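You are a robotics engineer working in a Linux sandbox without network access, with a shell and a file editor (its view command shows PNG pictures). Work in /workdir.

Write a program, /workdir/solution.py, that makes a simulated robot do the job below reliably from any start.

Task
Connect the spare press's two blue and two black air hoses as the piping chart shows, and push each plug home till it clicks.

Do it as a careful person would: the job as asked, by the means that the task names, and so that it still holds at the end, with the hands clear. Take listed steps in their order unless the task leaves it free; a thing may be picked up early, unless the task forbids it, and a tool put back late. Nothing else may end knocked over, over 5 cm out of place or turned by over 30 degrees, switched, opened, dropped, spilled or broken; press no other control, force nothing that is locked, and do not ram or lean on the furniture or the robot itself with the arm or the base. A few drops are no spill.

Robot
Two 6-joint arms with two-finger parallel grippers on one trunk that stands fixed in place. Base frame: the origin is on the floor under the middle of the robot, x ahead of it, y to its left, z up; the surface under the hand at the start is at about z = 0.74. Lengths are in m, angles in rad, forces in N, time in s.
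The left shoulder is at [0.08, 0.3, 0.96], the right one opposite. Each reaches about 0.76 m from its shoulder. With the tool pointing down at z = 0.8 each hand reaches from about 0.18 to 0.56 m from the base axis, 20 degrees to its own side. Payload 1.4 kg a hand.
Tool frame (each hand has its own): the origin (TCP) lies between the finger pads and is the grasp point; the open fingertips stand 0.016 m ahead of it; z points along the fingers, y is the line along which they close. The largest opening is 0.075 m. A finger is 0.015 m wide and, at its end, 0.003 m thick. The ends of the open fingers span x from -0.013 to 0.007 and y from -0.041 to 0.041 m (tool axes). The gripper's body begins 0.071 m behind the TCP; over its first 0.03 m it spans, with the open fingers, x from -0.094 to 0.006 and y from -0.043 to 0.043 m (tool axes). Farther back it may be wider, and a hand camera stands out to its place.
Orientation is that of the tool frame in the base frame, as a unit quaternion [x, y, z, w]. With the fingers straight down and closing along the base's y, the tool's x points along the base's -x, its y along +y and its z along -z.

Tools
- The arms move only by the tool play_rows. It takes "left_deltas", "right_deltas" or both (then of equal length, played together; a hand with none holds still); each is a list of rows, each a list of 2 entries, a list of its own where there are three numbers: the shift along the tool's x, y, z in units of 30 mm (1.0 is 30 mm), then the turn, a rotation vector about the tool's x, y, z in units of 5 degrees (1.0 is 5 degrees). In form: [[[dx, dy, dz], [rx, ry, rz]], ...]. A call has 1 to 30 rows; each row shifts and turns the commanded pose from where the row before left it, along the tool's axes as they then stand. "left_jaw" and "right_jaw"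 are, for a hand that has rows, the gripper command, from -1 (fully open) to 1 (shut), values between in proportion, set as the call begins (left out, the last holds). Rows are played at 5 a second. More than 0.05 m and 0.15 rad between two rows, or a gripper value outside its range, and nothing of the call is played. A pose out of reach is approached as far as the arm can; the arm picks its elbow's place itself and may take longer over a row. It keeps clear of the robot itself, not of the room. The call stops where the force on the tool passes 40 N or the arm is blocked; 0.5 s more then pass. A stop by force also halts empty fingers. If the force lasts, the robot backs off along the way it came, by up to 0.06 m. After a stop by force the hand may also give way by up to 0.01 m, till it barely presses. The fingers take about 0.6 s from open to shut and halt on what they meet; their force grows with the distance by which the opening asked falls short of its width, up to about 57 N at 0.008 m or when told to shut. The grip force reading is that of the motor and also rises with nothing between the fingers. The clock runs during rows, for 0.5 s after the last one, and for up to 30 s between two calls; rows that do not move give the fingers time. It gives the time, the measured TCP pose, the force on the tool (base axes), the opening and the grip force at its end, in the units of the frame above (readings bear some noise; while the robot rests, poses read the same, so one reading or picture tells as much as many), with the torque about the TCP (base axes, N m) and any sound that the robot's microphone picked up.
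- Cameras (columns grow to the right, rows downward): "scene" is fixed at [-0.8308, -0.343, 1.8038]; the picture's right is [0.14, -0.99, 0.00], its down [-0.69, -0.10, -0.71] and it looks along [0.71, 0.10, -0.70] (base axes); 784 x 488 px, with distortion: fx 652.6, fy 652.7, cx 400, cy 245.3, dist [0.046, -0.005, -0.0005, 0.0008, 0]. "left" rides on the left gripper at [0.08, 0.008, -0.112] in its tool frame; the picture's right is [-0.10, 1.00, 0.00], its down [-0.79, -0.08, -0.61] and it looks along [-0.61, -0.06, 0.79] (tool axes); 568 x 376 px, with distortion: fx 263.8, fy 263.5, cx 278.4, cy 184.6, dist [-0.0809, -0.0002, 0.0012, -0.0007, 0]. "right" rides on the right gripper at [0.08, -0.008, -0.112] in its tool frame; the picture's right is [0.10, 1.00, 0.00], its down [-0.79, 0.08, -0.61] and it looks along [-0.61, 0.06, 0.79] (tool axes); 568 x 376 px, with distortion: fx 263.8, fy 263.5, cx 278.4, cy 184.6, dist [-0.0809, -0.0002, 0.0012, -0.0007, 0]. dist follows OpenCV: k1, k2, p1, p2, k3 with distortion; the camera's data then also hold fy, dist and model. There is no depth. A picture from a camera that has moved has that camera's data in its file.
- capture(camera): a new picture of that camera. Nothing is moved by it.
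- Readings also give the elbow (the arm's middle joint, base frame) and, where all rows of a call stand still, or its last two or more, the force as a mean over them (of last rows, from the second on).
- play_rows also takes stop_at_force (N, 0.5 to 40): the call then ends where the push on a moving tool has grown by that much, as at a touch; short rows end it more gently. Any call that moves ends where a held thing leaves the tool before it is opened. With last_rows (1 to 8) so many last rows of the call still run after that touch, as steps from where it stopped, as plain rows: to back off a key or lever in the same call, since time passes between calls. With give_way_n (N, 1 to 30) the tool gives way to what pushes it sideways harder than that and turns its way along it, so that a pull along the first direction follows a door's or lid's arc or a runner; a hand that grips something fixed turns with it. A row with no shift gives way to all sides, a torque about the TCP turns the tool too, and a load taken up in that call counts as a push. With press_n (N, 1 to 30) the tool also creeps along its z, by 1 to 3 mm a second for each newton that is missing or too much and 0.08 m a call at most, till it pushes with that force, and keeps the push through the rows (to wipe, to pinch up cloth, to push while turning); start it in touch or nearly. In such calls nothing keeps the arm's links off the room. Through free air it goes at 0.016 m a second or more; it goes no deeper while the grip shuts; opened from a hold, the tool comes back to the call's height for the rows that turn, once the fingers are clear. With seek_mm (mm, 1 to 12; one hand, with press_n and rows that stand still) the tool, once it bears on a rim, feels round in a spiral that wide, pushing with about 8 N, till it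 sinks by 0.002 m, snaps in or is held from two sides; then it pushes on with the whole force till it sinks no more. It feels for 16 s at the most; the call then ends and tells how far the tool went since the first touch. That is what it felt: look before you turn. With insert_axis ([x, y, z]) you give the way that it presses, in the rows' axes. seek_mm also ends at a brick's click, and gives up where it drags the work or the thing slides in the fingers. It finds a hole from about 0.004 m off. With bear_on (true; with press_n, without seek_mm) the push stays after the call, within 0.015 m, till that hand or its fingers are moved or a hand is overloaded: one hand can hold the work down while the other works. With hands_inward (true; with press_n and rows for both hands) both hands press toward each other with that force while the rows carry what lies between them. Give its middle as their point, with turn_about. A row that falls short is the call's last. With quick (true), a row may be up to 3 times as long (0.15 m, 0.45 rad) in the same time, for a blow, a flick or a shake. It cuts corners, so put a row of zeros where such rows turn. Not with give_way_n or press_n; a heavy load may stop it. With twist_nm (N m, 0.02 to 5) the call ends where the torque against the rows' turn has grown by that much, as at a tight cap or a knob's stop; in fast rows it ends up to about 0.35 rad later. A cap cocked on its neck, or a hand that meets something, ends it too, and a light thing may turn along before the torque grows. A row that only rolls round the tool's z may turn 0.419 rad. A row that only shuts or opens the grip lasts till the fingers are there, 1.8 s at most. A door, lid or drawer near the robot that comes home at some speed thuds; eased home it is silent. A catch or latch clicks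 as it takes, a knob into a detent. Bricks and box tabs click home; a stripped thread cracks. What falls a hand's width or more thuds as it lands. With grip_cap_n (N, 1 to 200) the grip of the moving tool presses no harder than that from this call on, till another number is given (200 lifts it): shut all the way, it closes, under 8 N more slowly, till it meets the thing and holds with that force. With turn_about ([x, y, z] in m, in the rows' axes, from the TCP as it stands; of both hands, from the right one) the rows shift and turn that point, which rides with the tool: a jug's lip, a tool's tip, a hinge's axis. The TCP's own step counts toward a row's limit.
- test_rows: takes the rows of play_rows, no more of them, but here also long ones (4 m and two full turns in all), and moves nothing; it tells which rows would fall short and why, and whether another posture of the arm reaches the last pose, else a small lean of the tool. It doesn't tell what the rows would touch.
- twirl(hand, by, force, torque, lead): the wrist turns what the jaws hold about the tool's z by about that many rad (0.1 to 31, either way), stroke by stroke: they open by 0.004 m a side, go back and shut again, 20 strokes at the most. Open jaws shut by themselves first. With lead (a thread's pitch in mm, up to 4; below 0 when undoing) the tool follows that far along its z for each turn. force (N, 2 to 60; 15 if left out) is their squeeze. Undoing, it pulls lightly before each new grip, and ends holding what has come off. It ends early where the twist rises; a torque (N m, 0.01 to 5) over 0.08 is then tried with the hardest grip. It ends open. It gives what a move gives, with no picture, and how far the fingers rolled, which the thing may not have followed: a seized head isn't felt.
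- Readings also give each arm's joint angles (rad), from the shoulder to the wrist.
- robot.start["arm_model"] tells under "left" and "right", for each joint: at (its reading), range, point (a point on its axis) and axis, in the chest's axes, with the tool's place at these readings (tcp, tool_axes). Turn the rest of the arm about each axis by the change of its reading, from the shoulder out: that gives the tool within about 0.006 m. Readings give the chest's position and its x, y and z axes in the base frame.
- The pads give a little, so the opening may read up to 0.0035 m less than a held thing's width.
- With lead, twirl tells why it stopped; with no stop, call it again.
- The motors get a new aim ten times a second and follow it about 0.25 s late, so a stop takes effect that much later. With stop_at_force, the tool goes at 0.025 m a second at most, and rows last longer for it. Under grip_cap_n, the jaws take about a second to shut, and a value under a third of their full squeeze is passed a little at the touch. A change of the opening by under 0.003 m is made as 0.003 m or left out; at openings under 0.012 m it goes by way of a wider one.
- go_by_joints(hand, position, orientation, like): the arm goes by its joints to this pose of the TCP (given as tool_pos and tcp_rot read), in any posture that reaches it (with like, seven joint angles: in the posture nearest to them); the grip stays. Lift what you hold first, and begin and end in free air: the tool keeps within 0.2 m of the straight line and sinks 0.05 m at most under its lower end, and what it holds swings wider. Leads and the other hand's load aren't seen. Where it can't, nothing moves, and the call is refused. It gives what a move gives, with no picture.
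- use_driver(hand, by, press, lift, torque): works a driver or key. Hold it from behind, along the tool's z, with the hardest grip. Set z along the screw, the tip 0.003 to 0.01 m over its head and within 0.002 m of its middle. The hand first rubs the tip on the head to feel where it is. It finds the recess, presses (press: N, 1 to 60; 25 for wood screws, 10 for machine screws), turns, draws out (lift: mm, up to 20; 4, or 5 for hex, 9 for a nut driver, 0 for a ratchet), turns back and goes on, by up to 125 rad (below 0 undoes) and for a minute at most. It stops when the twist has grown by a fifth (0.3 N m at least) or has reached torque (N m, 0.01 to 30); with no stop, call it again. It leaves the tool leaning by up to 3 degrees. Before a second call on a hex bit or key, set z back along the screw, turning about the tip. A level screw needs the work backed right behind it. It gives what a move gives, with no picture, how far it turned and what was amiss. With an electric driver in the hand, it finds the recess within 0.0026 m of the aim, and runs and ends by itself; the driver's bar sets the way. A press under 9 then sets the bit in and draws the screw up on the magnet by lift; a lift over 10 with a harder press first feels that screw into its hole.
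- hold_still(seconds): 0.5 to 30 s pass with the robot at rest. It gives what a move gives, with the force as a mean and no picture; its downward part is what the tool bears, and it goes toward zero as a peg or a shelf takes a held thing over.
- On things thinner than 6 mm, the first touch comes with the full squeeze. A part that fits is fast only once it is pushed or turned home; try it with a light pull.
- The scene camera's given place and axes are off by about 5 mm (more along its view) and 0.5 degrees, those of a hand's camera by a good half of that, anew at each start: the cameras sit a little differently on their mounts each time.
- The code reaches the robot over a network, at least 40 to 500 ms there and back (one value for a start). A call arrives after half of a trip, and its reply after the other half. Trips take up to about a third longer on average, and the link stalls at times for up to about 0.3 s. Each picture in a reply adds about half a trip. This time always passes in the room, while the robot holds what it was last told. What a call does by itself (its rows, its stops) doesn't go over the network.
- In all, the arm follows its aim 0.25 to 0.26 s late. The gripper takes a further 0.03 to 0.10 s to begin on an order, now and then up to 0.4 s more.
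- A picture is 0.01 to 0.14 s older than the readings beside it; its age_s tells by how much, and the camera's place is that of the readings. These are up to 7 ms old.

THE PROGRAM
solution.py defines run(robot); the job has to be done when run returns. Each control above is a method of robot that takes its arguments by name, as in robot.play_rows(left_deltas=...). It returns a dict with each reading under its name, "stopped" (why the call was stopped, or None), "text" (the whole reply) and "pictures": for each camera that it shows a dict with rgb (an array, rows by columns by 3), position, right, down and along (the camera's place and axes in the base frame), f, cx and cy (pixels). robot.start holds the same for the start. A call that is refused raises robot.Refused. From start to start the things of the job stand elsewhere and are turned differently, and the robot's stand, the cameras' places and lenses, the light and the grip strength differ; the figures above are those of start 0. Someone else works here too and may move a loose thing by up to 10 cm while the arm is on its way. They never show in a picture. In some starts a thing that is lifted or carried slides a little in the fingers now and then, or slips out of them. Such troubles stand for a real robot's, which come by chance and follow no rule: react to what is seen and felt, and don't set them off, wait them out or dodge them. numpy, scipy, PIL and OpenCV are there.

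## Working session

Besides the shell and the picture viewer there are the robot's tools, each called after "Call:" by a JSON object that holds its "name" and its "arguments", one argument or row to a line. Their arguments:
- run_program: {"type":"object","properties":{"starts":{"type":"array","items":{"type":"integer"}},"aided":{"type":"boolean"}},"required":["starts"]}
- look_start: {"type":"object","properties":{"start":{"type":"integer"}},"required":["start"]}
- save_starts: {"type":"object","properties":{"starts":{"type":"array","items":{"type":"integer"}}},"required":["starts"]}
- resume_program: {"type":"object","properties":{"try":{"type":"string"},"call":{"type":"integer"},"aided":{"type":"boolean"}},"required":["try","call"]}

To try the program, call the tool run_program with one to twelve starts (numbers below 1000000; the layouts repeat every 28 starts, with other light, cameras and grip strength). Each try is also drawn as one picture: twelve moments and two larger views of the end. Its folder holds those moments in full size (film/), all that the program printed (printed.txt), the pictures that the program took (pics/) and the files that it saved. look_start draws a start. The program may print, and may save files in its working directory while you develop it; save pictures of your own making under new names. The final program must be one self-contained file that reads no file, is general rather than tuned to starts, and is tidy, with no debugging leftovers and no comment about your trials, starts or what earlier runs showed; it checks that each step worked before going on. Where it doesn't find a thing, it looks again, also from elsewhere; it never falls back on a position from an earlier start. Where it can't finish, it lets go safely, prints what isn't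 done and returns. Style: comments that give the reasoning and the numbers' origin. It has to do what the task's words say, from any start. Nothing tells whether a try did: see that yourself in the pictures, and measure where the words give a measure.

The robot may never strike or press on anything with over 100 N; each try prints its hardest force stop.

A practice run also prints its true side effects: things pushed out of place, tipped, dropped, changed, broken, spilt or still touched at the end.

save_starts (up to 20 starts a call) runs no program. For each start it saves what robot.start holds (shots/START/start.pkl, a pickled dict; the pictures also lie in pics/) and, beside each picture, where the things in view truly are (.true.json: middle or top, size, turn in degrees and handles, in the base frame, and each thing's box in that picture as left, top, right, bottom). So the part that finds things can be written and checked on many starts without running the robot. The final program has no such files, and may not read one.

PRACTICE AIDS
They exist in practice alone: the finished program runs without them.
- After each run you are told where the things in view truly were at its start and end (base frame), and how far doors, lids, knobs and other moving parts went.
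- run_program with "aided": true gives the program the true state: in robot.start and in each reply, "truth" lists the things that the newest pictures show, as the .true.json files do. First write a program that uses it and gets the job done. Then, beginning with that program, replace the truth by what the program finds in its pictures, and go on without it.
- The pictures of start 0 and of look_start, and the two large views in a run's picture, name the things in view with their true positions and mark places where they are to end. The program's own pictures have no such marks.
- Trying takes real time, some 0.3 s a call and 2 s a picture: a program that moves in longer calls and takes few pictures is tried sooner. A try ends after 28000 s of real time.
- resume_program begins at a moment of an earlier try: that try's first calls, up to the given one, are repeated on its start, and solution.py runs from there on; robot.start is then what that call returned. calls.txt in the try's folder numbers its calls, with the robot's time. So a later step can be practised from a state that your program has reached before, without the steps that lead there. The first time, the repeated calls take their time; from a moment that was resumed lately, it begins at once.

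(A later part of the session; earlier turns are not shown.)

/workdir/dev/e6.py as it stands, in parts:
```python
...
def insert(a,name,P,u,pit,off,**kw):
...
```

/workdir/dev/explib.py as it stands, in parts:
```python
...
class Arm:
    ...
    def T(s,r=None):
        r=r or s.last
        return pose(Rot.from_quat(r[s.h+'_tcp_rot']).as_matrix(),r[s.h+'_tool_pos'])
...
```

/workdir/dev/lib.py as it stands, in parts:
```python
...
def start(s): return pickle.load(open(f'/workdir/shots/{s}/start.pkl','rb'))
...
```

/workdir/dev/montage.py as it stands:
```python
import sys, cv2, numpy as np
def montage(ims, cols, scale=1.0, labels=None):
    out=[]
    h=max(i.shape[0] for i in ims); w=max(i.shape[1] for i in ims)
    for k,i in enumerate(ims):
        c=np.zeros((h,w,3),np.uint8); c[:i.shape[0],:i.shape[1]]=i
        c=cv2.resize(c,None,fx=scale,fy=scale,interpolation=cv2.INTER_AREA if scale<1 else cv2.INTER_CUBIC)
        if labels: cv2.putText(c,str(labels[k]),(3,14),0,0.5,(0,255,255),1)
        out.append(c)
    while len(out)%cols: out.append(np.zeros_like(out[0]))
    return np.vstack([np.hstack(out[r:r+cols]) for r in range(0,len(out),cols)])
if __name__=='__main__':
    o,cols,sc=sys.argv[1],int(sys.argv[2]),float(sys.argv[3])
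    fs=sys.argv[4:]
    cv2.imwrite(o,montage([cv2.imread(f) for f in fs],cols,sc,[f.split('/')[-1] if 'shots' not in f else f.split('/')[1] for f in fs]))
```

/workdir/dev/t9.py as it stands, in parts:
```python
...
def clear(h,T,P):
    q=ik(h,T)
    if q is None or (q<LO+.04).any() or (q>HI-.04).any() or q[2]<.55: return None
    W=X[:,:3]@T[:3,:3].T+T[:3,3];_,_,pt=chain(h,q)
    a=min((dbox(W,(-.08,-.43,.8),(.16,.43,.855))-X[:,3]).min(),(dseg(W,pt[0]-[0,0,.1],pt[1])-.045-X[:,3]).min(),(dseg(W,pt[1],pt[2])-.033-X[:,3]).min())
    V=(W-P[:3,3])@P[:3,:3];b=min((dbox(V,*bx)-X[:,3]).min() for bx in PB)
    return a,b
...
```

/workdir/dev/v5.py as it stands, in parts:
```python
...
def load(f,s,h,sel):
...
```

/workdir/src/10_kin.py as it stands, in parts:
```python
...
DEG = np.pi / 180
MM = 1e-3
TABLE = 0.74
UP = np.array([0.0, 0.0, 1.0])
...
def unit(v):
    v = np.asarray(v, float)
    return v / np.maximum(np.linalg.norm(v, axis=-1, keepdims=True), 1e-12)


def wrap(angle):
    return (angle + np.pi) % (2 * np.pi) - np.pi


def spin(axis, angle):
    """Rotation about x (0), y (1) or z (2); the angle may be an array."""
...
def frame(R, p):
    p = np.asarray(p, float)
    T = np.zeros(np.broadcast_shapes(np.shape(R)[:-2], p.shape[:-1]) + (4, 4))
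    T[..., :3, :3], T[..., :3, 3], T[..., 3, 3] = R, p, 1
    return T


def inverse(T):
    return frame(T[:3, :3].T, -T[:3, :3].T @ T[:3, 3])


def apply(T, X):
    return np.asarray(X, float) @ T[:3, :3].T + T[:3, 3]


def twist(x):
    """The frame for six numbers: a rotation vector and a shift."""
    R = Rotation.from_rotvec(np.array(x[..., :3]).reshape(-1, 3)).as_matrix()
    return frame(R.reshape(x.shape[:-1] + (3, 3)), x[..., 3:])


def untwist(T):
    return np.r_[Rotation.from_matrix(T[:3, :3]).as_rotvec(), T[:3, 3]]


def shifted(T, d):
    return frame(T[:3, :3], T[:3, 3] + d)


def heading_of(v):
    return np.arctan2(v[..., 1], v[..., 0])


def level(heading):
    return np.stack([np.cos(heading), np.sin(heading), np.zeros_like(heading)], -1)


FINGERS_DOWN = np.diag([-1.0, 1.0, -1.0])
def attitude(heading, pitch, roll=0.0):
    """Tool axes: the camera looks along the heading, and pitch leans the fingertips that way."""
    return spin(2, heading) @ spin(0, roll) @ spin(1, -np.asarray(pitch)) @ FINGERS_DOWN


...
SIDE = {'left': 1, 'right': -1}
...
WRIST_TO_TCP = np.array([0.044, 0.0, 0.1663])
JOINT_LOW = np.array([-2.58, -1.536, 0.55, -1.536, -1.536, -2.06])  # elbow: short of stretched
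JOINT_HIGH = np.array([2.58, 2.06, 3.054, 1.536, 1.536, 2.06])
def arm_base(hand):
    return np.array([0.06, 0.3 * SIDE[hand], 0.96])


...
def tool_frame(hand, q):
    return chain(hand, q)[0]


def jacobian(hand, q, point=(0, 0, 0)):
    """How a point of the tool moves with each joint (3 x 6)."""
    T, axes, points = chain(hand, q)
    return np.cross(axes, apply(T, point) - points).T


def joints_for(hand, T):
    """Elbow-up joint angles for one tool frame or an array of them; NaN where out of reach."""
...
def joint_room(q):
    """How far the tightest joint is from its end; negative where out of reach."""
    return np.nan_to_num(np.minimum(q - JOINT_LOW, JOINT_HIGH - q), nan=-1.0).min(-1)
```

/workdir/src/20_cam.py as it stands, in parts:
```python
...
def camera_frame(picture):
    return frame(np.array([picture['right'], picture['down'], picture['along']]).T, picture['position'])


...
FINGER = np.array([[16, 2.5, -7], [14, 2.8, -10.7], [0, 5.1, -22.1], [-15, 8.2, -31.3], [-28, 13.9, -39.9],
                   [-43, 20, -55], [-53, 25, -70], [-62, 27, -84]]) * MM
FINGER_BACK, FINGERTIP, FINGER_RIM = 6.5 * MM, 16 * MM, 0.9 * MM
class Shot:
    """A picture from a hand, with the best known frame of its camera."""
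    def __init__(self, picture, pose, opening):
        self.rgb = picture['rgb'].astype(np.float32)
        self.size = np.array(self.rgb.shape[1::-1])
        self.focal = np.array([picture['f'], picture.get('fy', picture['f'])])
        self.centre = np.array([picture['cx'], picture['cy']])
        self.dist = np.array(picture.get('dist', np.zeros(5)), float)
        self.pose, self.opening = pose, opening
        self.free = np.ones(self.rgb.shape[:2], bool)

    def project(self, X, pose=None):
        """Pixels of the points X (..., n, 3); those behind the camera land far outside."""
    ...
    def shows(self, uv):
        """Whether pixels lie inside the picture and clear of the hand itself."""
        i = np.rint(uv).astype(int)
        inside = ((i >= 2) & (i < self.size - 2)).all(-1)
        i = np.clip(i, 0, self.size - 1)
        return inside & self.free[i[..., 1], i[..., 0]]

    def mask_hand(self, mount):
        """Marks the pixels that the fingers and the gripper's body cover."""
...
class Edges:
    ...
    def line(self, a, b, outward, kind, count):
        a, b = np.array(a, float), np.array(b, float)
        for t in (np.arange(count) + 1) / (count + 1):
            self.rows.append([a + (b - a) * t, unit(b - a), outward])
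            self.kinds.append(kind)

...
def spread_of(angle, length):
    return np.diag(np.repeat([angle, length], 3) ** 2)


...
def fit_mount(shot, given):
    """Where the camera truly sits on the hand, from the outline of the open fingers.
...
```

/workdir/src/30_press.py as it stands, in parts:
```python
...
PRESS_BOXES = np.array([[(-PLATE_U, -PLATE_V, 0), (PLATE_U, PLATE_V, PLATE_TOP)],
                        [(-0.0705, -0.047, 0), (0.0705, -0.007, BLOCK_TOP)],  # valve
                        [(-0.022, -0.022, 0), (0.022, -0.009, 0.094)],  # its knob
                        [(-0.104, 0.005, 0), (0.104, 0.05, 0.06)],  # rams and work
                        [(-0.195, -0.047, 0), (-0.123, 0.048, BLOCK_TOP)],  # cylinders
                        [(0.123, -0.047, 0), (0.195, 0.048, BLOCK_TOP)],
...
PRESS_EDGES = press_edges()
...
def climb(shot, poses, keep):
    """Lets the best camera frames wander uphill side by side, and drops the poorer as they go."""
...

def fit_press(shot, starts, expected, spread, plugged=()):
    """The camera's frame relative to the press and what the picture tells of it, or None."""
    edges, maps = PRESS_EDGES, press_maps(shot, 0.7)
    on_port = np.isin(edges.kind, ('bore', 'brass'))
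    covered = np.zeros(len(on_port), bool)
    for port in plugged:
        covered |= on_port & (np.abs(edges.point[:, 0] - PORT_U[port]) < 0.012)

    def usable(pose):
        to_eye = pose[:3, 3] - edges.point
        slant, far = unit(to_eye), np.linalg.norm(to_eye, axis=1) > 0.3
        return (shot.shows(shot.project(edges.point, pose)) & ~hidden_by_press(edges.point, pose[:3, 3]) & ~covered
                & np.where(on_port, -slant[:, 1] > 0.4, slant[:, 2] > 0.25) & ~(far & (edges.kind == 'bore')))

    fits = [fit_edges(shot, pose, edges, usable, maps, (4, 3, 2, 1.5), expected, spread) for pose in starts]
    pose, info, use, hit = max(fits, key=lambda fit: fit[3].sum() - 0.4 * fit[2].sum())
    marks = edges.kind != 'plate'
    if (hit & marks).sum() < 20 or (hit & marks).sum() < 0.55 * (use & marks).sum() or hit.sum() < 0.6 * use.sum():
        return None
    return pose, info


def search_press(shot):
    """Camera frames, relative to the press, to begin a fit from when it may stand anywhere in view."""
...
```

```bash
cd /workdir; cat > src/40_arm.py <<'E'


# ---------------------------------------------------------------- moving an arm
# Measured by pushing: each joint is a spring between its aim and its angle (N m / rad), and
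# friction leaves it short of the aim by about DEAD_BAND (rad).

STIFFNESS = np.array([80, 80, 80, 10, 10, 10.0])
DEAD_BAND = np.array([5, 14, 12, 12, 12, 12]) * 1e-3
WIDEST, SHUT = 0.075, 0.0
STILL = [[0.0, 0.0, 0.0], [0.0, 0.0, 0.0]]


class Setback(Exception):
    """A step did not work out; the job goes on from a fresh look."""


class Arm:
    """One arm. Frames given to it are true ones: it allows for what its joint readings are off by."""

    def __init__(self, robot, hand):
        self.robot, self.hand = robot, hand
        self.offset = np.zeros(6)
        self.lag = np.array([-DEAD_BAND, DEAD_BAND])  # aim less angle, after turning either way
        self.aim = None  # the commanded frame, while it is known
        self.snaps = 0
        self.read(robot.start)
        self.given_mount = inverse(tool_frame(hand, self.q)) @ camera_frame(robot.start['pictures'][hand])
        self.mount = self.given_mount

    def read(self, reply):
        q, s = reply[f'{self.hand}_joint angles'], SIDE[self.hand]
        q = np.array([-s * q[0], q[1], q[3], q[4], s * (q[5] - np.pi / 2), s * q[6]])
        # The tool's place is given more finely than the angles.
        rest = reply[f'{self.hand}_tool_pos'] - tool_frame(self.hand, q)[:3, 3]
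        self.q = q + np.linalg.pinv(jacobian(self.hand, q), rcond=0.05) @ rest
        self.opening = reply[f'{self.hand}_width']
        self.force = np.array(reply[f'{self.hand}_force'])
        self.snaps += sum(word in line for line in reply['text'].split('\n') if line.startswith('heard')
                          for word in ('snap', 'click'))

    @property
    def pose(self):
        return tool_frame(self.hand, self.q + self.offset)

    def look(self):
        picture = self.robot.capture(camera=self.hand)['pictures'][self.hand]
        shot = Shot(picture, self.pose @ self.mount, self.opening)
        shot.mask_hand(self.mount)
        return shot

    def take_hold(self):
        """Makes the commanded frame known again, by commanding the present one."""
        self.aim = tool_frame(self.hand, self.q)
        try:
            self.read(self.robot.go_by_joints(hand=self.hand, position=self.aim[:3, 3].tolist(),
                                              orientation=Rotation.from_matrix(self.aim[:3, :3]).as_quat().tolist()))
        except self.robot.Refused:
            pass  # it is then off by the joints' lag, which settle() takes up

    def play(self, aims, step, opening=None, pause=0):
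        """Commands the joint angles in turn, step metres a row. Returns why it was stopped, or None."""
        if self.aim is None:
            self.take_hold()
        rows, frames = [], [self.aim]
        for goal in (tool_frame(self.hand, q) for q in aims):
            whole = untwist(inverse(frames[-1]) @ goal)
            count = int(max(np.linalg.norm(whole[3:]) / step, np.linalg.norm(whole[:3]) / min(5 * step, 0.14))) + 1
            frames += list(frames[-1] @ twist(whole * np.arange(1, count + 1)[:, None] / count))
        for before, after in zip(frames, frames[1:]):
            row = untwist(inverse(before) @ after)
            rows.append([(row[3:] / 0.03).tolist(), (row[:3] / (5 * DEG)).tolist()])
        rows += [STILL] * pause
        jaw = {} if opening is None else {f'{self.hand}_jaw': float(1 - 2 * opening / WIDEST)}
        self.aim = frames[-1]
        for i in range(0, len(rows), 30):
            reply = self.robot.play_rows(**{f'{self.hand}_deltas': rows[i:i + 30]}, **jaw)
            self.read(reply)
            if reply['stopped']:
                self.aim = tool_frame(self.hand, self.q)
                return reply['stopped']
            if 'short by' in reply['text']:
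                self.aim = None
                return 'the arm fell short'
        return None

    def grip(self, opening):
        self.play([], 0, opening, pause=5)

    def joints(self, poses):
        q = joints_for(self.hand, np.array(poses))
        if np.isnan(q).any():
            raise Setback('a pose is out of reach')
        return np.clip(q - self.offset, JOINT_LOW - 0.02, JOINT_HIGH + 0.02)

    def lead(self, turn):
        """What to add to the aims, so that joints turning so get there. Idle ones are held mid-band."""
        return self.lag.mean(0) + np.clip(turn / 0.0015, -1, 1) * (self.lag[1] - self.lag[0]) / 2

    def follow(self, poses, step=0.02, opening=None, free=True):
        """Moves through the frames. With free, nothing is touched, and the lag is learnt from the result."""
        goals = self.joints(poses)
        turns = np.diff(np.vstack([self.q, goals]), axis=0)
        aims = goals + self.lead(turns)
        stopped = self.play(aims, step, opening)
        if stopped:
            raise Setback(stopped)
        for j in np.flatnonzero((np.abs(turns[-1]) > 0.0015) & free):
            way = int(turns[-1, j] > 0)
            seen = np.clip(aims[-1, j] - self.q[j], -3 * DEAD_BAND[j], 3 * DEAD_BAND[j])
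            self.lag[way, j] += 0.7 * (seen - self.lag[way, j])
            band = np.clip(self.lag[1, j] - self.lag[0, j], DEAD_BAND[j], 3 * DEAD_BAND[j])
            self.lag[1 - way, j] = self.lag[way, j] + (-band if way else band)

    def settle(self, goal, within=MM, point=(0, 0, 0), tries=4):
        """Closes in on the frame till the given point of the tool is there."""
        for _ in range(tries):
            miss = untwist(inverse(self.pose) @ goal)[:3]
            if np.linalg.norm(apply(self.pose, point) - apply(goal, point)) < within and np.abs(miss).max() < 0.02:
                return
            self.follow([goal], 0.012)

    def push(self, line, point, force):
        """Pushes with that force (a vector, N) at a point of the tool, keeping the attitude of the frame line.

        The aim is the frame on the line that the tool has got to, plus what the springs give under
        the force. Pressing by the robot's own control would fold the soft wrist instead.
        """
        way = unit(force * [1, 1, 0])
        goal = shifted(line, way * (way @ (apply(self.pose, point) - apply(line, point)) + 2 * MM))
        twisting = jacobian(self.hand, self.q + self.offset, point).T @ force
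        return self.play([self.joints(goal) + twisting / STIFFNESS], 0.012)

    def relax(self):
        """Takes the push off, without moving."""
        self.play([self.q + self.lag.mean(0)], 0.025)
E
cat > src/50_bench.py <<'E'


# ---------------------------------------------------------------- what stands where

PLATFORM = np.array([(-0.08, -0.43, 0.0), (0.16, 0.43, 0.855)])  # the robot's own, seen in the pictures
CELL, CORNER, CELLS = 2.5 * MM, np.array([-0.6, -1.1]), (640, 880)
TRAVEL_Z = 0.85  # the fingertips then pass over seated plugs and all of the press but its knob


def hand_points(opening):
    """Points on the underside of the hand and its camera, in tool axes."""
    z = np.r_[16:-45:-6, -53, -62] * MM
    thick, far = (np.interp(-z, -FINGER[:, 0], FINGER[:, i]) for i in (1, 2))
    far = np.minimum(far, -0.0185 + 0.95 * z)  # the slanting edge as it collides is straight
    points = [np.c_[FINGER_BACK + (far - FINGER_BACK) * k, s * (opening / 2 + thick * (1 - 0.7 * k)), z]
              for s in (-1, 1) for k in (0, 0.5, 1)]
    points.append([(x, y, -0.071) for x in np.linspace(-0.094, 0.006, 5) for y in (-0.05, -0.025, 0, 0.025, 0.05)])
    ball = unit([(x, y, z) for x in (-1, 0, 1) for y in (-1, 0, 1) for z in (0, 1) if x or y or z])
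    points += [(0.084, 0, -0.117) + 0.022 * ball, [(0.03, 0, -0.11), (0.05, 0, -0.11)]]
    return np.vstack(points)


class Bench:
    """Keeps the press's place and both arms' joint offsets up to date from the pictures (a Kalman filter),
    and knows how high things stand everywhere."""

    PRESS = slice(12, 15)

    def __init__(self, robot):
        self.arms = {hand: Arm(robot, hand) for hand in SIDE}
        self.place = None  # x, y and yaw of the press
        self.spread = np.diag(np.r_[np.tile([0.7, 1.2, 1.2, 3, 3, 2], 2) * DEG, 0.05, 0.05, 0.2] ** 2)
        self.plugged = set()
        self.chart = None  # the press's frame when it was found: the chart stands behind that
        self.mapped, self.maps = None, {}

    @property
    def press(self):
        return frame(spin(2, self.place[2]), (*self.place[:2], TABLE))

    def joints_of(self, arm):
        return slice(0, 6) if arm.hand == 'left' else slice(6, 12)

    def expect(self, arm):
        """The camera's frame relative to the press, and how that changes with the unknowns."""
        def view(change):
            press = frame(spin(2, self.place[2] + change[14]), (*(self.place[:2] + change[12:14]), TABLE))
            return inverse(press) @ tool_frame(arm.hand, arm.q + arm.offset + change[self.joints_of(arm)]) @ arm.mount
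        expected = view(np.zeros(15))
        return expected, np.array([untwist(inverse(expected) @ view(1e-5 * e)) for e in np.eye(15)]).T / 1e-5

    def learn(self, miss, H, noise):
        gain = self.spread @ H.T @ np.linalg.inv(H @ self.spread @ H.T + noise)
        change = gain @ miss
        self.spread -= gain @ H @ self.spread
        self.place = self.place + change[self.PRESS]
        for arm in self.arms.values():
            arm.offset = arm.offset + change[self.joints_of(arm)]

    def doubt_press(self, distance):
        self.spread[self.PRESS, self.PRESS] += np.diag([distance, distance, distance / 0.15]) ** 2

    def doubt_arm(self, arm):
        """The offsets change a little with the posture."""
        joints = self.joints_of(arm)
        self.spread[joints, joints] += np.diag(np.array([0.02, 0.08, 0.08, 0.2, 0.2, 0.1]) * DEG) ** 2

    def observe(self, arm, shot, search=False):
        """Finds the press in the picture and learns from it. Returns the camera's frame relative to it, or None."""
        unmodelled, fit = spread_of(0.3 * DEG, 1.2 * MM), None
        if self.place is not None:
            expected, H = self.expect(arm)
            spread = H @ self.spread @ H.T + unmodelled
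            fit = fit_press(shot, [expected], expected, 4 * spread, self.plugged)
            if fit is None and shot.shows(shot.project(PRESS_EDGES.point, expected)).mean() > 0.2:
                near = np.random.default_rng(0).multivariate_normal(np.zeros(6), 2 * spread + spread_of(DEG, 4 * MM), 1500)
                fit = fit_press(shot, climb(shot, expected @ twist(near), 30), expected, 25 * spread, self.plugged)
        if fit is None and search:
            starts = search_press(shot)
            fit = fit_press(shot, starts, starts[0], spread_of(5 * DEG, 0.03), self.plugged, 60) if len(starts) else None
            if fit is not None:
                press = shot.pose @ inverse(fit[0])
                if press[2, 2] < np.cos(12 * DEG) or abs(press[2, 3] - TABLE) > 0.05:
                    return None
                self.place = np.r_[press[:2, 3], heading_of(press[:3, 0])]
                self.doubt_press(0.03)
        if fit is None:
            return None
        seen, noise = fit[0], np.linalg.inv(fit[1] + np.linalg.inv(spread_of(5 * DEG, 0.03))) + unmodelled
        expected, H = self.expect(arm)
        miss = untwist(inverse(expected) @ seen)
        if miss @ np.linalg.solve(H @ self.spread @ H.T + noise, miss) > 40:
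            self.doubt_press(0.01)  # too far off for chance: it has been moved
        self.learn(miss, H, noise)
        shot.pose = arm.pose @ arm.mount
        return seen

    def look(self, arm, search=False):
        shot = arm.look()
        shot.view = self.observe(arm, shot, search)
        return shot

    def heights(self, margin):
        """A map of how high the hand has to be, to keep that margin from everything fixed."""
        if self.place is not None and (self.mapped is None or np.abs((self.place - self.mapped) * [1, 1, 0.2]).max() > MM):
            self.mapped, self.maps = self.place, {}
        if margin not in self.maps:
            top = np.full(CELLS, TABLE - 0.01, np.float32)

            def block(T, low, high, wider):
                low, high = np.array(low) - wider, np.array(high) + wider
                corners = apply(T, [(low[0], low[1], 0), (high[0], low[1], 0), (high[0], high[1], 0), (low[0], high[1], 0)])
                cells = np.rint((corners[:, :2] - CORNER) / CELL * 16).astype(np.int32)[:, ::-1]
                np.maximum(top, cv2.fillConvexPoly(np.zeros_like(top), cells, T[2, 3] + high[2], shift=4), out=top)

            # The press is seen directly; the platform is known through the joint offsets only.
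            block(np.eye(4), *PLATFORM, margin + 3 * MM)
            for y, radius, height in ((0.3, 0.06, 1.1), (-0.3, 0.06, 1.1), (0.0, 0.06, 2.0)):  # shoulders and mast
                cv2.circle(top, np.rint(((0.06 if y else 0.0, y) - CORNER) / CELL).astype(int)[::-1].tolist(),
                           int((radius + margin) / CELL), height, -1)
            if self.place is not None:
                for low, high in PRESS_BOXES:
                    block(self.press, low, high, margin - CELL / 2)
            if self.chart is not None:
                for rise in np.arange(0.015, 0.28, 0.025):  # it leans back at 54 degrees
                    block(self.chart, (-0.27, 0.07 + 0.72 * rise, 0), (0.27, 0.45, rise), margin)
            self.maps[margin] = top
        return self.maps[margin]

    def too_low(self, hand, poses, opening, margin):
        """By how much the hand at these frames has to rise to keep the margin; below 0 where it is clear."""
        top, poses = self.heights(margin), np.asarray(poses)
        R, p = poses[..., :3, :3], poses[..., :3, 3]
        # A wrist motor sticks out on the side away from the shoulder.
        wrist = p - R @ WRIST_TO_TCP
        motor = wrist + 0.11 * level(heading_of(wrist - arm_base(hand))) - 0.04 * UP
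        X = np.concatenate([hand_points(opening) @ np.swapaxes(R, -1, -2) + p[..., None, :], motor[..., None, :]], -2)
        i = np.clip((X[..., :2] - CORNER) / CELL + 0.5, 0, np.array(CELLS) - 1).astype(int)
        return (top[i[..., 0], i[..., 1]] - X[..., 2]).max(-1)

    def clearance(self, hand, poses, opening):
        """The widest of a few margins that the hand keeps at these frames; 0 where it keeps none or can't reach."""
        kept = np.zeros(np.shape(poses)[:-2])
        for margin in (0.002, 0.005, 0.009, 0.014):
            kept = np.where(self.too_low(hand, poses, opening, margin) < 0, margin, kept)
        return kept * (joint_room(joints_for(hand, np.asarray(poses))) > 0.03)

    def travel(self, arm, goal, opening=None):
        """Takes the empty hand up, round its shoulder and down to the frame."""
        for other in self.arms.values():
            if other is not arm:
                self.park(other)
        wide = max(arm.opening, opening or 0)
        ends = np.array([polar(arm.hand, arm.pose), polar(arm.hand, goal)])
        way = np.linspace(*ends, int(np.abs((ends[1] - ends[0]) / [0.06, 0.02, 1, 0.12, 0.12, 0.12]).max()) + 3)
        poses = from_polar(arm.hand, way)
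        floor = np.maximum(way[:, 2] + self.too_low(arm.hand, poses, wide, 0.02), TRAVEL_Z)
        way[:, 2] = np.maximum(way[:, 2], ndimage.maximum_filter1d(floor, 7))
        for _ in range(15):  # the arm reaches less far up there
            way[:, 1] -= 0.01 * (joint_room(joints_for(arm.hand, from_polar(arm.hand, way))) < 0) * (way[:, 1] > 0.4)
        poses = from_polar(arm.hand, way)
        if way[0, 2] > ends[0, 2] + 0.005:
            arm.follow([between(arm.pose, poses[0], 0.5), poses[0]])
        arm.follow(poses[1:], 0.04, opening)
        if way[-1, 2] > ends[1, 2] + 0.005:
            arm.settle(poses[-1], 0.004, tries=1)
            arm.follow([between(poses[-1], goal, 0.5), goal], 0.015)
        self.doubt_arm(arm)

    def park(self, arm):
        """Puts an arm out of the other's way, if it isn't."""
        if arm.pose[1, 3] * SIDE[arm.hand] < 0.28 or arm.pose[2, 3] < 0.93:
            others, self.arms = self.arms, {}
            try:
                self.travel(arm, from_polar(arm.hand, np.array([SIDE[arm.hand] * 15 * DEG, 0.23, 0.99, 0, 0, 0])))
            finally:
                self.arms = others
E
python3 - <<'E'
s=open('/workdir/src/10_kin.py').read()
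s=s.replace('''def heading_of(v):''','''def between(A, B, share):
    return A @ twist(share * untwist(inverse(A) @ B))


def heading_of(v):''')
s+='''

def polar(hand, T):
    """A tool frame as bearing and distance from the shoulder, height, heading less bearing, pitch and roll."""
    x, y, _ = T[:3, 3] - arm_base(hand)
    heading, roll, lean = Rotation.from_matrix(T[:3, :3] @ FINGERS_DOWN).as_euler('ZXY')
    return np.array([np.arctan2(y, x), np.hypot(x, y), T[2, 3], wrap(heading - np.arctan2(y, x)), -lean, roll])


def from_polar(hand, x):
    bearing, distance, height, heading, pitch, roll = np.moveaxis(x, -1, 0)
    place = arm_base(hand) * [1, 1, 0] + distance[..., None] * level(bearing) + height[..., None] * UP
    return frame(attitude(bearing + heading, pitch, roll), place)
'''
open('/workdir/src/10_kin.py','w').write(s)
s=open('/workdir/src/30_press.py').read()
s=s.replace("def fit_press(shot, starts, expected, spread, plugged=()):","def fit_press(shot, starts, expected, spread, plugged=(), least=20):").replace("(hit & marks).sum() < 20 or","(hit & marks).sum() < least or")
open('/workdir/src/30_press.py','w').write(s)
s=open('/workdir/src/20_cam.py').read()
s=s.replace("        self.pose, self.opening = pose, opening\n","        self.pose, self.opening = pose, opening\n        self.view = None  # the camera's frame relative to the press, where the picture shows that\n")
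open('/workdir/src/20_cam.py','w').write(s)
# parking is a flag of travel rather than a swap of the arms
s=open('/workdir/src/50_bench.py').read()
a=s.index("    def travel(");
s=s.replace('''        for other in self.arms.values():
            if other is not arm:
                self.park(other)
''','')
a=s.index("    def park(")
s=s[:a]+'''    def park(self, arm):
        """Puts an arm out of the other's way, if it isn't."""
        if arm.pose[1, 3] * SIDE[arm.hand] < 0.26 or arm.pose[2, 3] < 0.93:
            self.travel(arm, from_polar(arm.hand, np.array([SIDE[arm.hand] * 15 * DEG, 0.23, 0.99, 0, 0, 0])))

    def use(self, hand):
        self.park(self.arms['left' if hand == 'right' else 'right'])
        return self.arms[hand]
'''
open('/workdir/src/50_bench.py','w').write(s)
E
python3 - <<'E'
import sys;sys.path.insert(0,'/workdir/dev')
from lib import *
x=np.array([.3,.3,.9,.4,.2,.1]);print(polar('left',from_polar('left',x)));print(hand_points(.012).shape)
E
```

```text
[0.3 0.3 0.9 0.4 0.2 0.1]
(122, 3)
```

```bash
cd /workdir; ls runs/015_start13/pics | head -12; df -h /workdir | tail -1; cat > src/70_job.py <<'E'


# ---------------------------------------------------------------- the job

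def viewpoint(hand, place, height=0.96, turn=0.0, pitch=-5 * DEG):
    """A tool frame from which the camera has the place on the table above the fingers in its picture."""
    x, y = place[:2] - arm_base(hand)[:2]
    return from_polar(hand, np.array([np.clip(np.arctan2(y, x), -2.3, 2.3), np.clip(np.hypot(x, y) - 0.02, 0.24, 0.43),
                                      height, turn, pitch, 0.0]))


class Job:
    def __init__(self, robot):
        self.bench = Bench(robot)

    def hands_for(self, place, reach=0.56):
        near = sorted(SIDE, key=lambda hand: np.linalg.norm(place[:2] - arm_base(hand)[:2]))
        return [hand for hand in near if np.linalg.norm(place[:2] - arm_base(hand)[:2]) < reach]

    def calibrate_cameras(self):
        for arm in self.bench.arms.values():
            arm.mount, found = fit_mount(arm.look(), arm.given_mount)
            print(arm.hand, 'mount', found)

    def find_press(self):
        bench = self.bench
        for bearing in (None, -30, 40, 0, 75, -55):
            for hand, arm in bench.arms.items():
                if bearing is not None:
                    bench.use(hand)
                    bench.travel(arm, from_polar(hand, np.array([bearing * DEG * SIDE[hand], 0.25, 0.99, 0, 0, 0])), 0.02)
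                if bench.look(arm, search=True).view is not None:
                    bench.chart, bench.maps = bench.press, {}
                    return
        raise Setback('the press is nowhere to be seen')

    def calibrate_arms(self):
        bench = self.bench
        for hand in self.hands_for(bench.press[:3, 3]):
            arm = bench.use(hand)
            for u, height, turn, pitch in ((-0.1, 0.95, 0, 0), (0, 0.92, 30, 10), (0.1, 0.95, 0, 0), (0, 0.92, -30, -10)):
                bench.travel(arm, viewpoint(hand, apply(bench.press, (u, -0.03, 0)), height, turn * DEG, pitch * DEG), 0.02)
                bench.look(arm, search=True)

    def survey(self, places):
        bench, shots = self.bench, []
        for place in apply(bench.press, [(u, v, 0) for u, v in places]):
            for hand in self.hands_for(place, 0.7)[:1]:
                arm = bench.use(hand)
                bench.travel(arm, viewpoint(hand, place), 0.02)
                shots.append(bench.look(arm))
        return shots
E
cat > dev/hook.py <<'E'


# ================= development only
import pickle as _pk, traceback as _tb, time as _time
np.set_printoptions(precision=4,suppress=True,linewidth=200)
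LOG=[];NOW={'n':0,'truth':None}
class Tap:
    def __init__(s,r): s._r=r;s.start=r.start;s.Refused=r.Refused
    def __getattr__(s,k):
        f=getattr(s._r,k)
        def g(**a):
            r=f(**a);NOW['n']+=1
            if k=='capture': NOW['truth']=r.get('truth');NOW['pic']=r['pictures'][a['camera']]
            else:
                x=[l for l in r['text'].split('\n') if not l.startswith(('left_','right_','chest','time','stops so')) and 'allow a turn' not in l]
                if x: print('   [%d]'%NOW['n'],[l[:150] for l in x])
            return r
        return g
_look=Bench.look
def _logged(s,arm,search=False):
    sh=_look(s,arm,search)
    LOG.append(dict(n=NOW['n'],hand=arm.hand,pic={k:v for k,v in NOW['pic'].items() if k!='rgb'},png=cv2.imencode('.png',NOW['pic']['rgb'])[1],pose=sh.pose,view=sh.view,opening=sh.opening,mount=arm.mount,q=arm.q,offset=arm.offset,place=s.place,truth=NOW['truth'],tool=arm.pose,plugged=set(s.plugged)))
    return sh
Bench.look=_logged
def save(): _pk.dump(LOG,open('log.pkl','wb'))
E
cat > dev/x1.py <<'E'
def run(robot):
    robot=Tap(robot);j=Job(robot);b=j.bench
    try:
        j.calibrate_cameras();j.find_press();print('found',b.place,NOW['n']);j.calibrate_arms();print('cal',b.place[:2],b.place[2]/DEG,[(a.offset/DEG).round(1) for a in b.arms.values()])
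        j.survey([(-.42,-.12),(-.3,0),(-.2,-.2),(0,-.2),(.2,-.2),(.3,0),(.42,-.12),(.42,-.28)])
        print('sur',b.place[:2],b.place[2]/DEG,[(a.offset/DEG).round(1) for a in b.arms.values()])
        pl={}
        for e in LOG:
            for t in e['truth'] or []:
                if 'plug' in t['name']: pl[tuple(t['centre'])]=t
        for t in list(pl.values())[::2]:
            c=np.array(t['centre']);y=(t['yaw']-90)*DEG;h=j.hands_for(c,.7)[0];a=b.use(h)
            for z in (.86,.81,.775):
                for hd in (y,y+np.pi):
                    T=frame(attitude(hd,10*DEG),[c[0],c[1],z])
                    if b.clearance(h,T,.03)>.012: b.travel(a,T,.03) if z>.85 else a.follow([T]);b.look(a);break
                else: break
    except Exception: _tb.print_exc(file=__import__('sys').stdout)
    print([(e['n'],e['view'] is not None) for e in LOG]);save()
E
cat src/*.py dev/hook.py dev/x1.py > solution.py
```

```text
000_left.json
000_left.png
000_right.json
000_right.png
000_scene.json
000_scene.png
007_left.json
007_left.png
018_scene.json
018_scene.png
020_scene.json
020_scene.png
/dev/vda        252G  1.8G   80G   3% /
```

Call:
{"name": "run_program", "arguments": {
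  "starts": [2,0,13],
  "aided": true
}}

```text
start 2: the program ran to its end; ended at 18 s after 13 calls; force stops 0; side effects: none; picture: runs/017_start2/film.png
truly, at the start (base frame, m): blue air hose middle [0.35, -0.299, 0.748]; blue hose plug middle [0.239, -0.319, 0.747], turned -90.0 degrees; blue hose plug middle [0.24, -0.276, 0.747], turned -92.0 degrees; blue air hose middle [0.419, -0.265, 0.746]; blue hose plug middle [0.34, -0.195, 0.747], turned -136.0 degrees; blue hose plug middle [0.314, -0.23, 0.747], turned -114.0 degrees; black air hose middle [0.276, 0.312, 0.744]; black hose plug middle [0.388, 0.296, 0.747], turned 69.0 degrees; black hose plug middle [0.375, 0.258, 0.747], turned 61.0 degrees; black air hose middle [0.393, 0.362, 0.744]; black hose plug middle [0.506, 0.377, 0.747], turned 85.0 degrees; black hose plug middle [0.503, 0.337, 0.747], turned 77.0 degrees; spare press middle [0.517, -0.001, 0.787], turned -87.0 degrees; piping chart middle [0.72, -0.017, 0.873], turned -91.0 degrees
truly, at the end (base frame, m): blue air hose middle [0.35, -0.299, 0.748]; blue hose plug middle [0.239, -0.319, 0.747], turned -90.0 degrees; blue hose plug middle [0.24, -0.276, 0.747], turned -92.0 degrees; blue air hose middle [0.419, -0.265, 0.746]; blue hose plug middle [0.34, -0.195, 0.747], turned -136.0 degrees; blue hose plug middle [0.314, -0.23, 0.747], turned -114.0 degrees; black air hose middle [0.276, 0.312, 0.744]; black hose plug middle [0.388, 0.296, 0.747], turned 69.0 degrees; black hose plug middle [0.375, 0.258, 0.747], turned 61.0 degrees; black air hose middle [0.393, 0.362, 0.744]; black hose plug middle [0.506, 0.377, 0.747], turned 85.0 degrees; black hose plug middle [0.503, 0.337, 0.747],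 turned 77.0 degrees; spare press middle [0.517, -0.001, 0.787], turned -87.0 degrees; piping chart middle [0.72, -0.017, 0.873], turned -91.0 degrees
left mount 0.9888888888888889
right mount 0.9
found [ 0.5264 -0.0013 -1.537 ] 3
   [13] ['right hand out of reach, approached as far as the arm can: row 1 (row 1: joint 4 at its end (1 is at the shoulder); short by 0.009 m and 0.035 rad)']
Traceback (most recent call last):
  File "solution.py", line 852, in run
    j.calibrate_cameras();j.find_press();print('found',b.place,NOW['n']);j.calibrate_arms();print('cal',b.place[:2],b.place[2]/DEG,[(a.offset/DEG).round(1) for a in b.arms.values()])
                                                                         ~~~~~~~~~~~~~~~~^^
  File "solution.py", line 813, in calibrate_arms
    bench.travel(arm, viewpoint(hand, apply(bench.press, (u, -0.03, 0)), height, turn * DEG, pitch * DEG), 0.02)
    ~~~~~~~~~~~~^^^^^^^^^^^^^^^^^^^^^^^^^^^^^^^^^^^^^^^^^^^^^^^^^^^^^^^^^^^^^^^^^^^^^^^^^^^^^^^^^^^^^^^^^^^^^^^^
  File "solution.py", line 758, in travel
    arm.follow(poses[1:], 0.04, opening)
    ~~~~~~~~~~^^^^^^^^^^^^^^^^^^^^^^^^^^
  File "solution.py", line 568, in follow
    raise Setback(stopped)
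<run_path>.Setback: the arm fell short
[(3, True), (8, True), (10, True), (12, True)]

start 0: the program ran to its end; ended at 23 s after 16 calls; force stops 0; side effects: none; picture: runs/017_start0/film.png
truly, at the start (base frame, m): blue air hose middle [-0.107, -0.56, 0.744]; blue hose plug middle [-0.158, -0.459, 0.747], turned -166.0 degrees; blue hose plug middle [-0.117, -0.447, 0.747], turned -175.0 degrees; blue air hose middle [0.079, -0.566, 0.744]; blue hose plug middle [-0.007, -0.492, 0.747], turned -144.0 degrees; blue hose plug middle [0.026, -0.466, 0.747], turned -152.0 degrees; black air hose middle [0.493, -0.056, 0.744]; black hose plug middle [0.587, -0.12, 0.747], turned 42.0 degrees; black hose plug middle [0.557, -0.15, 0.747], turned 34.0 degrees; black air hose middle [0.328, -0.044, 0.744]; black hose plug middle [0.431, -0.091, 0.747], turned 52.0 degrees; black hose plug middle [0.407, -0.125, 0.747], turned 44.0 degrees; spare press middle [0.329, -0.386, 0.787], turned -123.0 degrees; piping chart middle [0.461, -0.59, 0.873], turned -131.0 degrees
truly, at the end (base frame, m): blue air hose middle [-0.107, -0.56, 0.744]; blue hose plug middle [-0.158, -0.459, 0.747], turned -166.0 degrees; blue hose plug middle [-0.117, -0.447, 0.747], turned -175.0 degrees; blue air hose middle [0.079, -0.566, 0.744]; blue hose plug middle [-0.007, -0.492, 0.747], turned -144.0 degrees; blue hose plug middle [0.026, -0.466, 0.747], turned -152.0 degrees; black air hose middle [0.493, -0.056, 0.744]; black hose plug middle [0.587, -0.12, 0.747], turned 42.0 degrees; black hose plug middle [0.557, -0.15, 0.747], turned 34.0 degrees; black air hose middle [0.328, -0.044, 0.744]; black hose plug middle [0.431, -0.091, 0.747], turned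 52.0 degrees; black hose plug middle [0.407, -0.125, 0.747], turned 44.0 degrees; spare press middle [0.329, -0.386, 0.787], turned -123.0 degrees; piping chart middle [0.461, -0.59, 0.873], turned -131.0 degrees
left mount 0.9888888888888889
right mount 0.9555555555555556
found [ 0.3303 -0.3871 -2.117 ] 4
cal [ 0.3236 -0.3867] -123.46992844347255 [array([0., 0., 0., 0., 0., 0.]), array([ 0.1, -0.1,  0.4,  0.2, -1.6, -2.5])]
   [16] ['left hand out of reach, approached as far as the arm can: row 8 (row 8: joint 4 at its end (1 is at the shoulder); short by 0.008 m and 0.017 rad)']
Traceback (most recent call last):
  File "solution.py", line 853, in run
    j.survey([(-.42,-.12),(-.3,0),(-.2,-.2),(0,-.2),(.2,-.2),(.3,0),(.42,-.12),(.42,-.28)])
    ~~~~~~~~^^^^^^^^^^^^^^^^^^^^^^^^^^^^^^^^^^^^^^^^^^^^^^^^^^^^^^^^^^^^^^^^^^^^^^^^^^^^^^^
  File "solution.py", line 821, in survey
    bench.travel(arm, viewpoint(hand, place), 0.02)
    ~~~~~~~~~~~~^^^^^^^^^^^^^^^^^^^^^^^^^^^^^^^^^^^
  File "solution.py", line 758, in travel
    arm.follow(poses[1:], 0.04, opening)
    ~~~~~~~~~~^^^^^^^^^^^^^^^^^^^^^^^^^^
  File "solution.py", line 568, in follow
    raise Setback(stopped)
<run_path>.Setback: the arm fell short
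[(3, False), (4, True), (7, True), (9, True), (11, True), (13, True)]

start 13: the program ran to its end; ended at 47 s after 27 calls; force stops 0; side effects: none; picture: runs/017_start13/film.png
truly, at the start (base frame, m): blue air hose middle [0.359, 0.106, 0.744]; blue hose plug middle [0.292, 0.014, 0.747], turned -49.0 degrees; blue hose plug middle [0.263, 0.046, 0.747], turned -57.0 degrees; blue air hose middle [0.449, 0.292, 0.748]; blue hose plug middle [0.435, 0.18, 0.747], turned -20.0 degrees; blue hose plug middle [0.394, 0.194, 0.748], turned -31.0 degrees; black air hose middle [-0.085, 0.635, 0.744]; black hose plug middle [-0.021, 0.729, 0.747], turned 133.0 degrees; black hose plug middle [0.008, 0.699, 0.747], turned 125.0 degrees; black air hose middle [-0.031, 0.554, 0.744]; black hose plug middle [0.042, 0.641, 0.747], turned 126.0 degrees; black hose plug middle [0.068, 0.608, 0.747], turned 118.0 degrees; spare press middle [0.247, 0.447, 0.787], turned -49.0 degrees; piping chart middle [0.459, 0.595, 0.873], turned -44.0 degrees
truly, at the end (base frame, m): blue air hose middle [0.359, 0.106, 0.744]; blue hose plug middle [0.292, 0.014, 0.747], turned -49.0 degrees; blue hose plug middle [0.263, 0.046, 0.747], turned -57.0 degrees; blue air hose middle [0.449, 0.292, 0.748]; blue hose plug middle [0.435, 0.18, 0.747], turned -20.0 degrees; blue hose plug middle [0.394, 0.194, 0.748], turned -31.0 degrees; black air hose middle [-0.085, 0.635, 0.744]; black hose plug middle [-0.021, 0.729, 0.747], turned 133.0 degrees; black hose plug middle [0.008, 0.699, 0.747], turned 125.0 degrees; black air hose middle [-0.031, 0.554, 0.744]; black hose plug middle [0.042, 0.641, 0.747], turned 126.0 degrees; black hose plug middle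 [0.068, 0.608, 0.747], turned 118.0 degrees; spare press middle [0.247, 0.447, 0.787], turned -49.0 degrees; piping chart middle [0.459, 0.595, 0.873], turned -44.0 degrees
left mount 0.9444444444444444
right mount 0.9444444444444444
found [ 0.2347  0.4471 -0.8182] 3
cal [0.2343 0.4482] -49.11456250237812 [array([ 0. ,  0.1,  0.6,  2.1,  0.1, -2.1]), array([-0., -0., -0., -0., -0., -0.])]
   [27] ['left hand out of reach, approached as far as the arm can: row 4 (row 4: joint 4 at its end (1 is at the shoulder); short by 0.022 m and 0.052 rad)']
Traceback (most recent call last):
  File "solution.py", line 853, in run
    j.survey([(-.42,-.12),(-.3,0),(-.2,-.2),(0,-.2),(.2,-.2),(.3,0),(.42,-.12),(.42,-.28)])
    ~~~~~~~~^^^^^^^^^^^^^^^^^^^^^^^^^^^^^^^^^^^^^^^^^^^^^^^^^^^^^^^^^^^^^^^^^^^^^^^^^^^^^^^
  File "solution.py", line 821, in survey
    bench.travel(arm, viewpoint(hand, place), 0.02)
    ~~~~~~~~~~~~^^^^^^^^^^^^^^^^^^^^^^^^^^^^^^^^^^^
  File "solution.py", line 758, in travel
    arm.follow(poses[1:], 0.04, opening)
    ~~~~~~~~~~^^^^^^^^^^^^^^^^^^^^^^^^^^
  File "solution.py", line 568, in follow
    raise Setback(stopped)
<run_path>.Setback: the arm fell short
[(3, True), (8, True), (10, True), (12, True), (14, True), (16, False), (18, False), (20, True), (22, True), (24, True), (26, False)]
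```

```bash
cd /workdir; python3 - <<'E'
s=open('src/40_arm.py').read()
s=s.replace("return np.clip(q - self.offset, JOINT_LOW - 0.02, JOINT_HIGH + 0.02)","return np.clip(q - self.offset, JOINT_LOW - [0, 0, 0.1, 0, 0, 0] + 0.035, JOINT_HIGH - 0.035)")
open('src/40_arm.py','w').write(s)
s=open('src/50_bench.py').read()
s=s.replace("(joint_room(joints_for(hand, np.asarray(poses))) > 0.03)","(joint_room(joints_for(hand, np.asarray(poses)) - self.arms[hand].offset) > 0.04)")
s=s.replace("way[:, 1] -= 0.01 * (joint_room(joints_for(arm.hand, from_polar(arm.hand, way))) < 0) * (way[:, 1] > 0.4)","way[:, 1] -= 0.01 * ~(joints_for(arm.hand, from_polar(arm.hand, way))[:, 2] > JOINT_LOW[2] - 0.05)")
open('src/50_bench.py','w').write(s)
s=open('src/70_job.py').read()
s=s.replace("pitch=-5 * DEG","pitch=0.0").replace("(0, 0.92, -30, -10)","(0, 0.92, -30, 0)")
open('src/70_job.py','w').write(s)
E
cat src/*.py dev/hook.py dev/x1.py > solution.py
cat >> dev/lib.py <<'E'
def log(run):
    L=pickle.load(open(glob.glob(f'/workdir/runs/{run}/log.pkl')[0],'rb'))
    return L
def shot_of(e,pose=None):
    sh=Shot(dict(e['pic'],rgb=cv2.imdecode(e['png'],1)),e['pose'] if pose is None else pose,e['opening']);sh.mask_hand(e['mount']);sh.view=e['view'];return sh
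E
```

```text
(no output)
```

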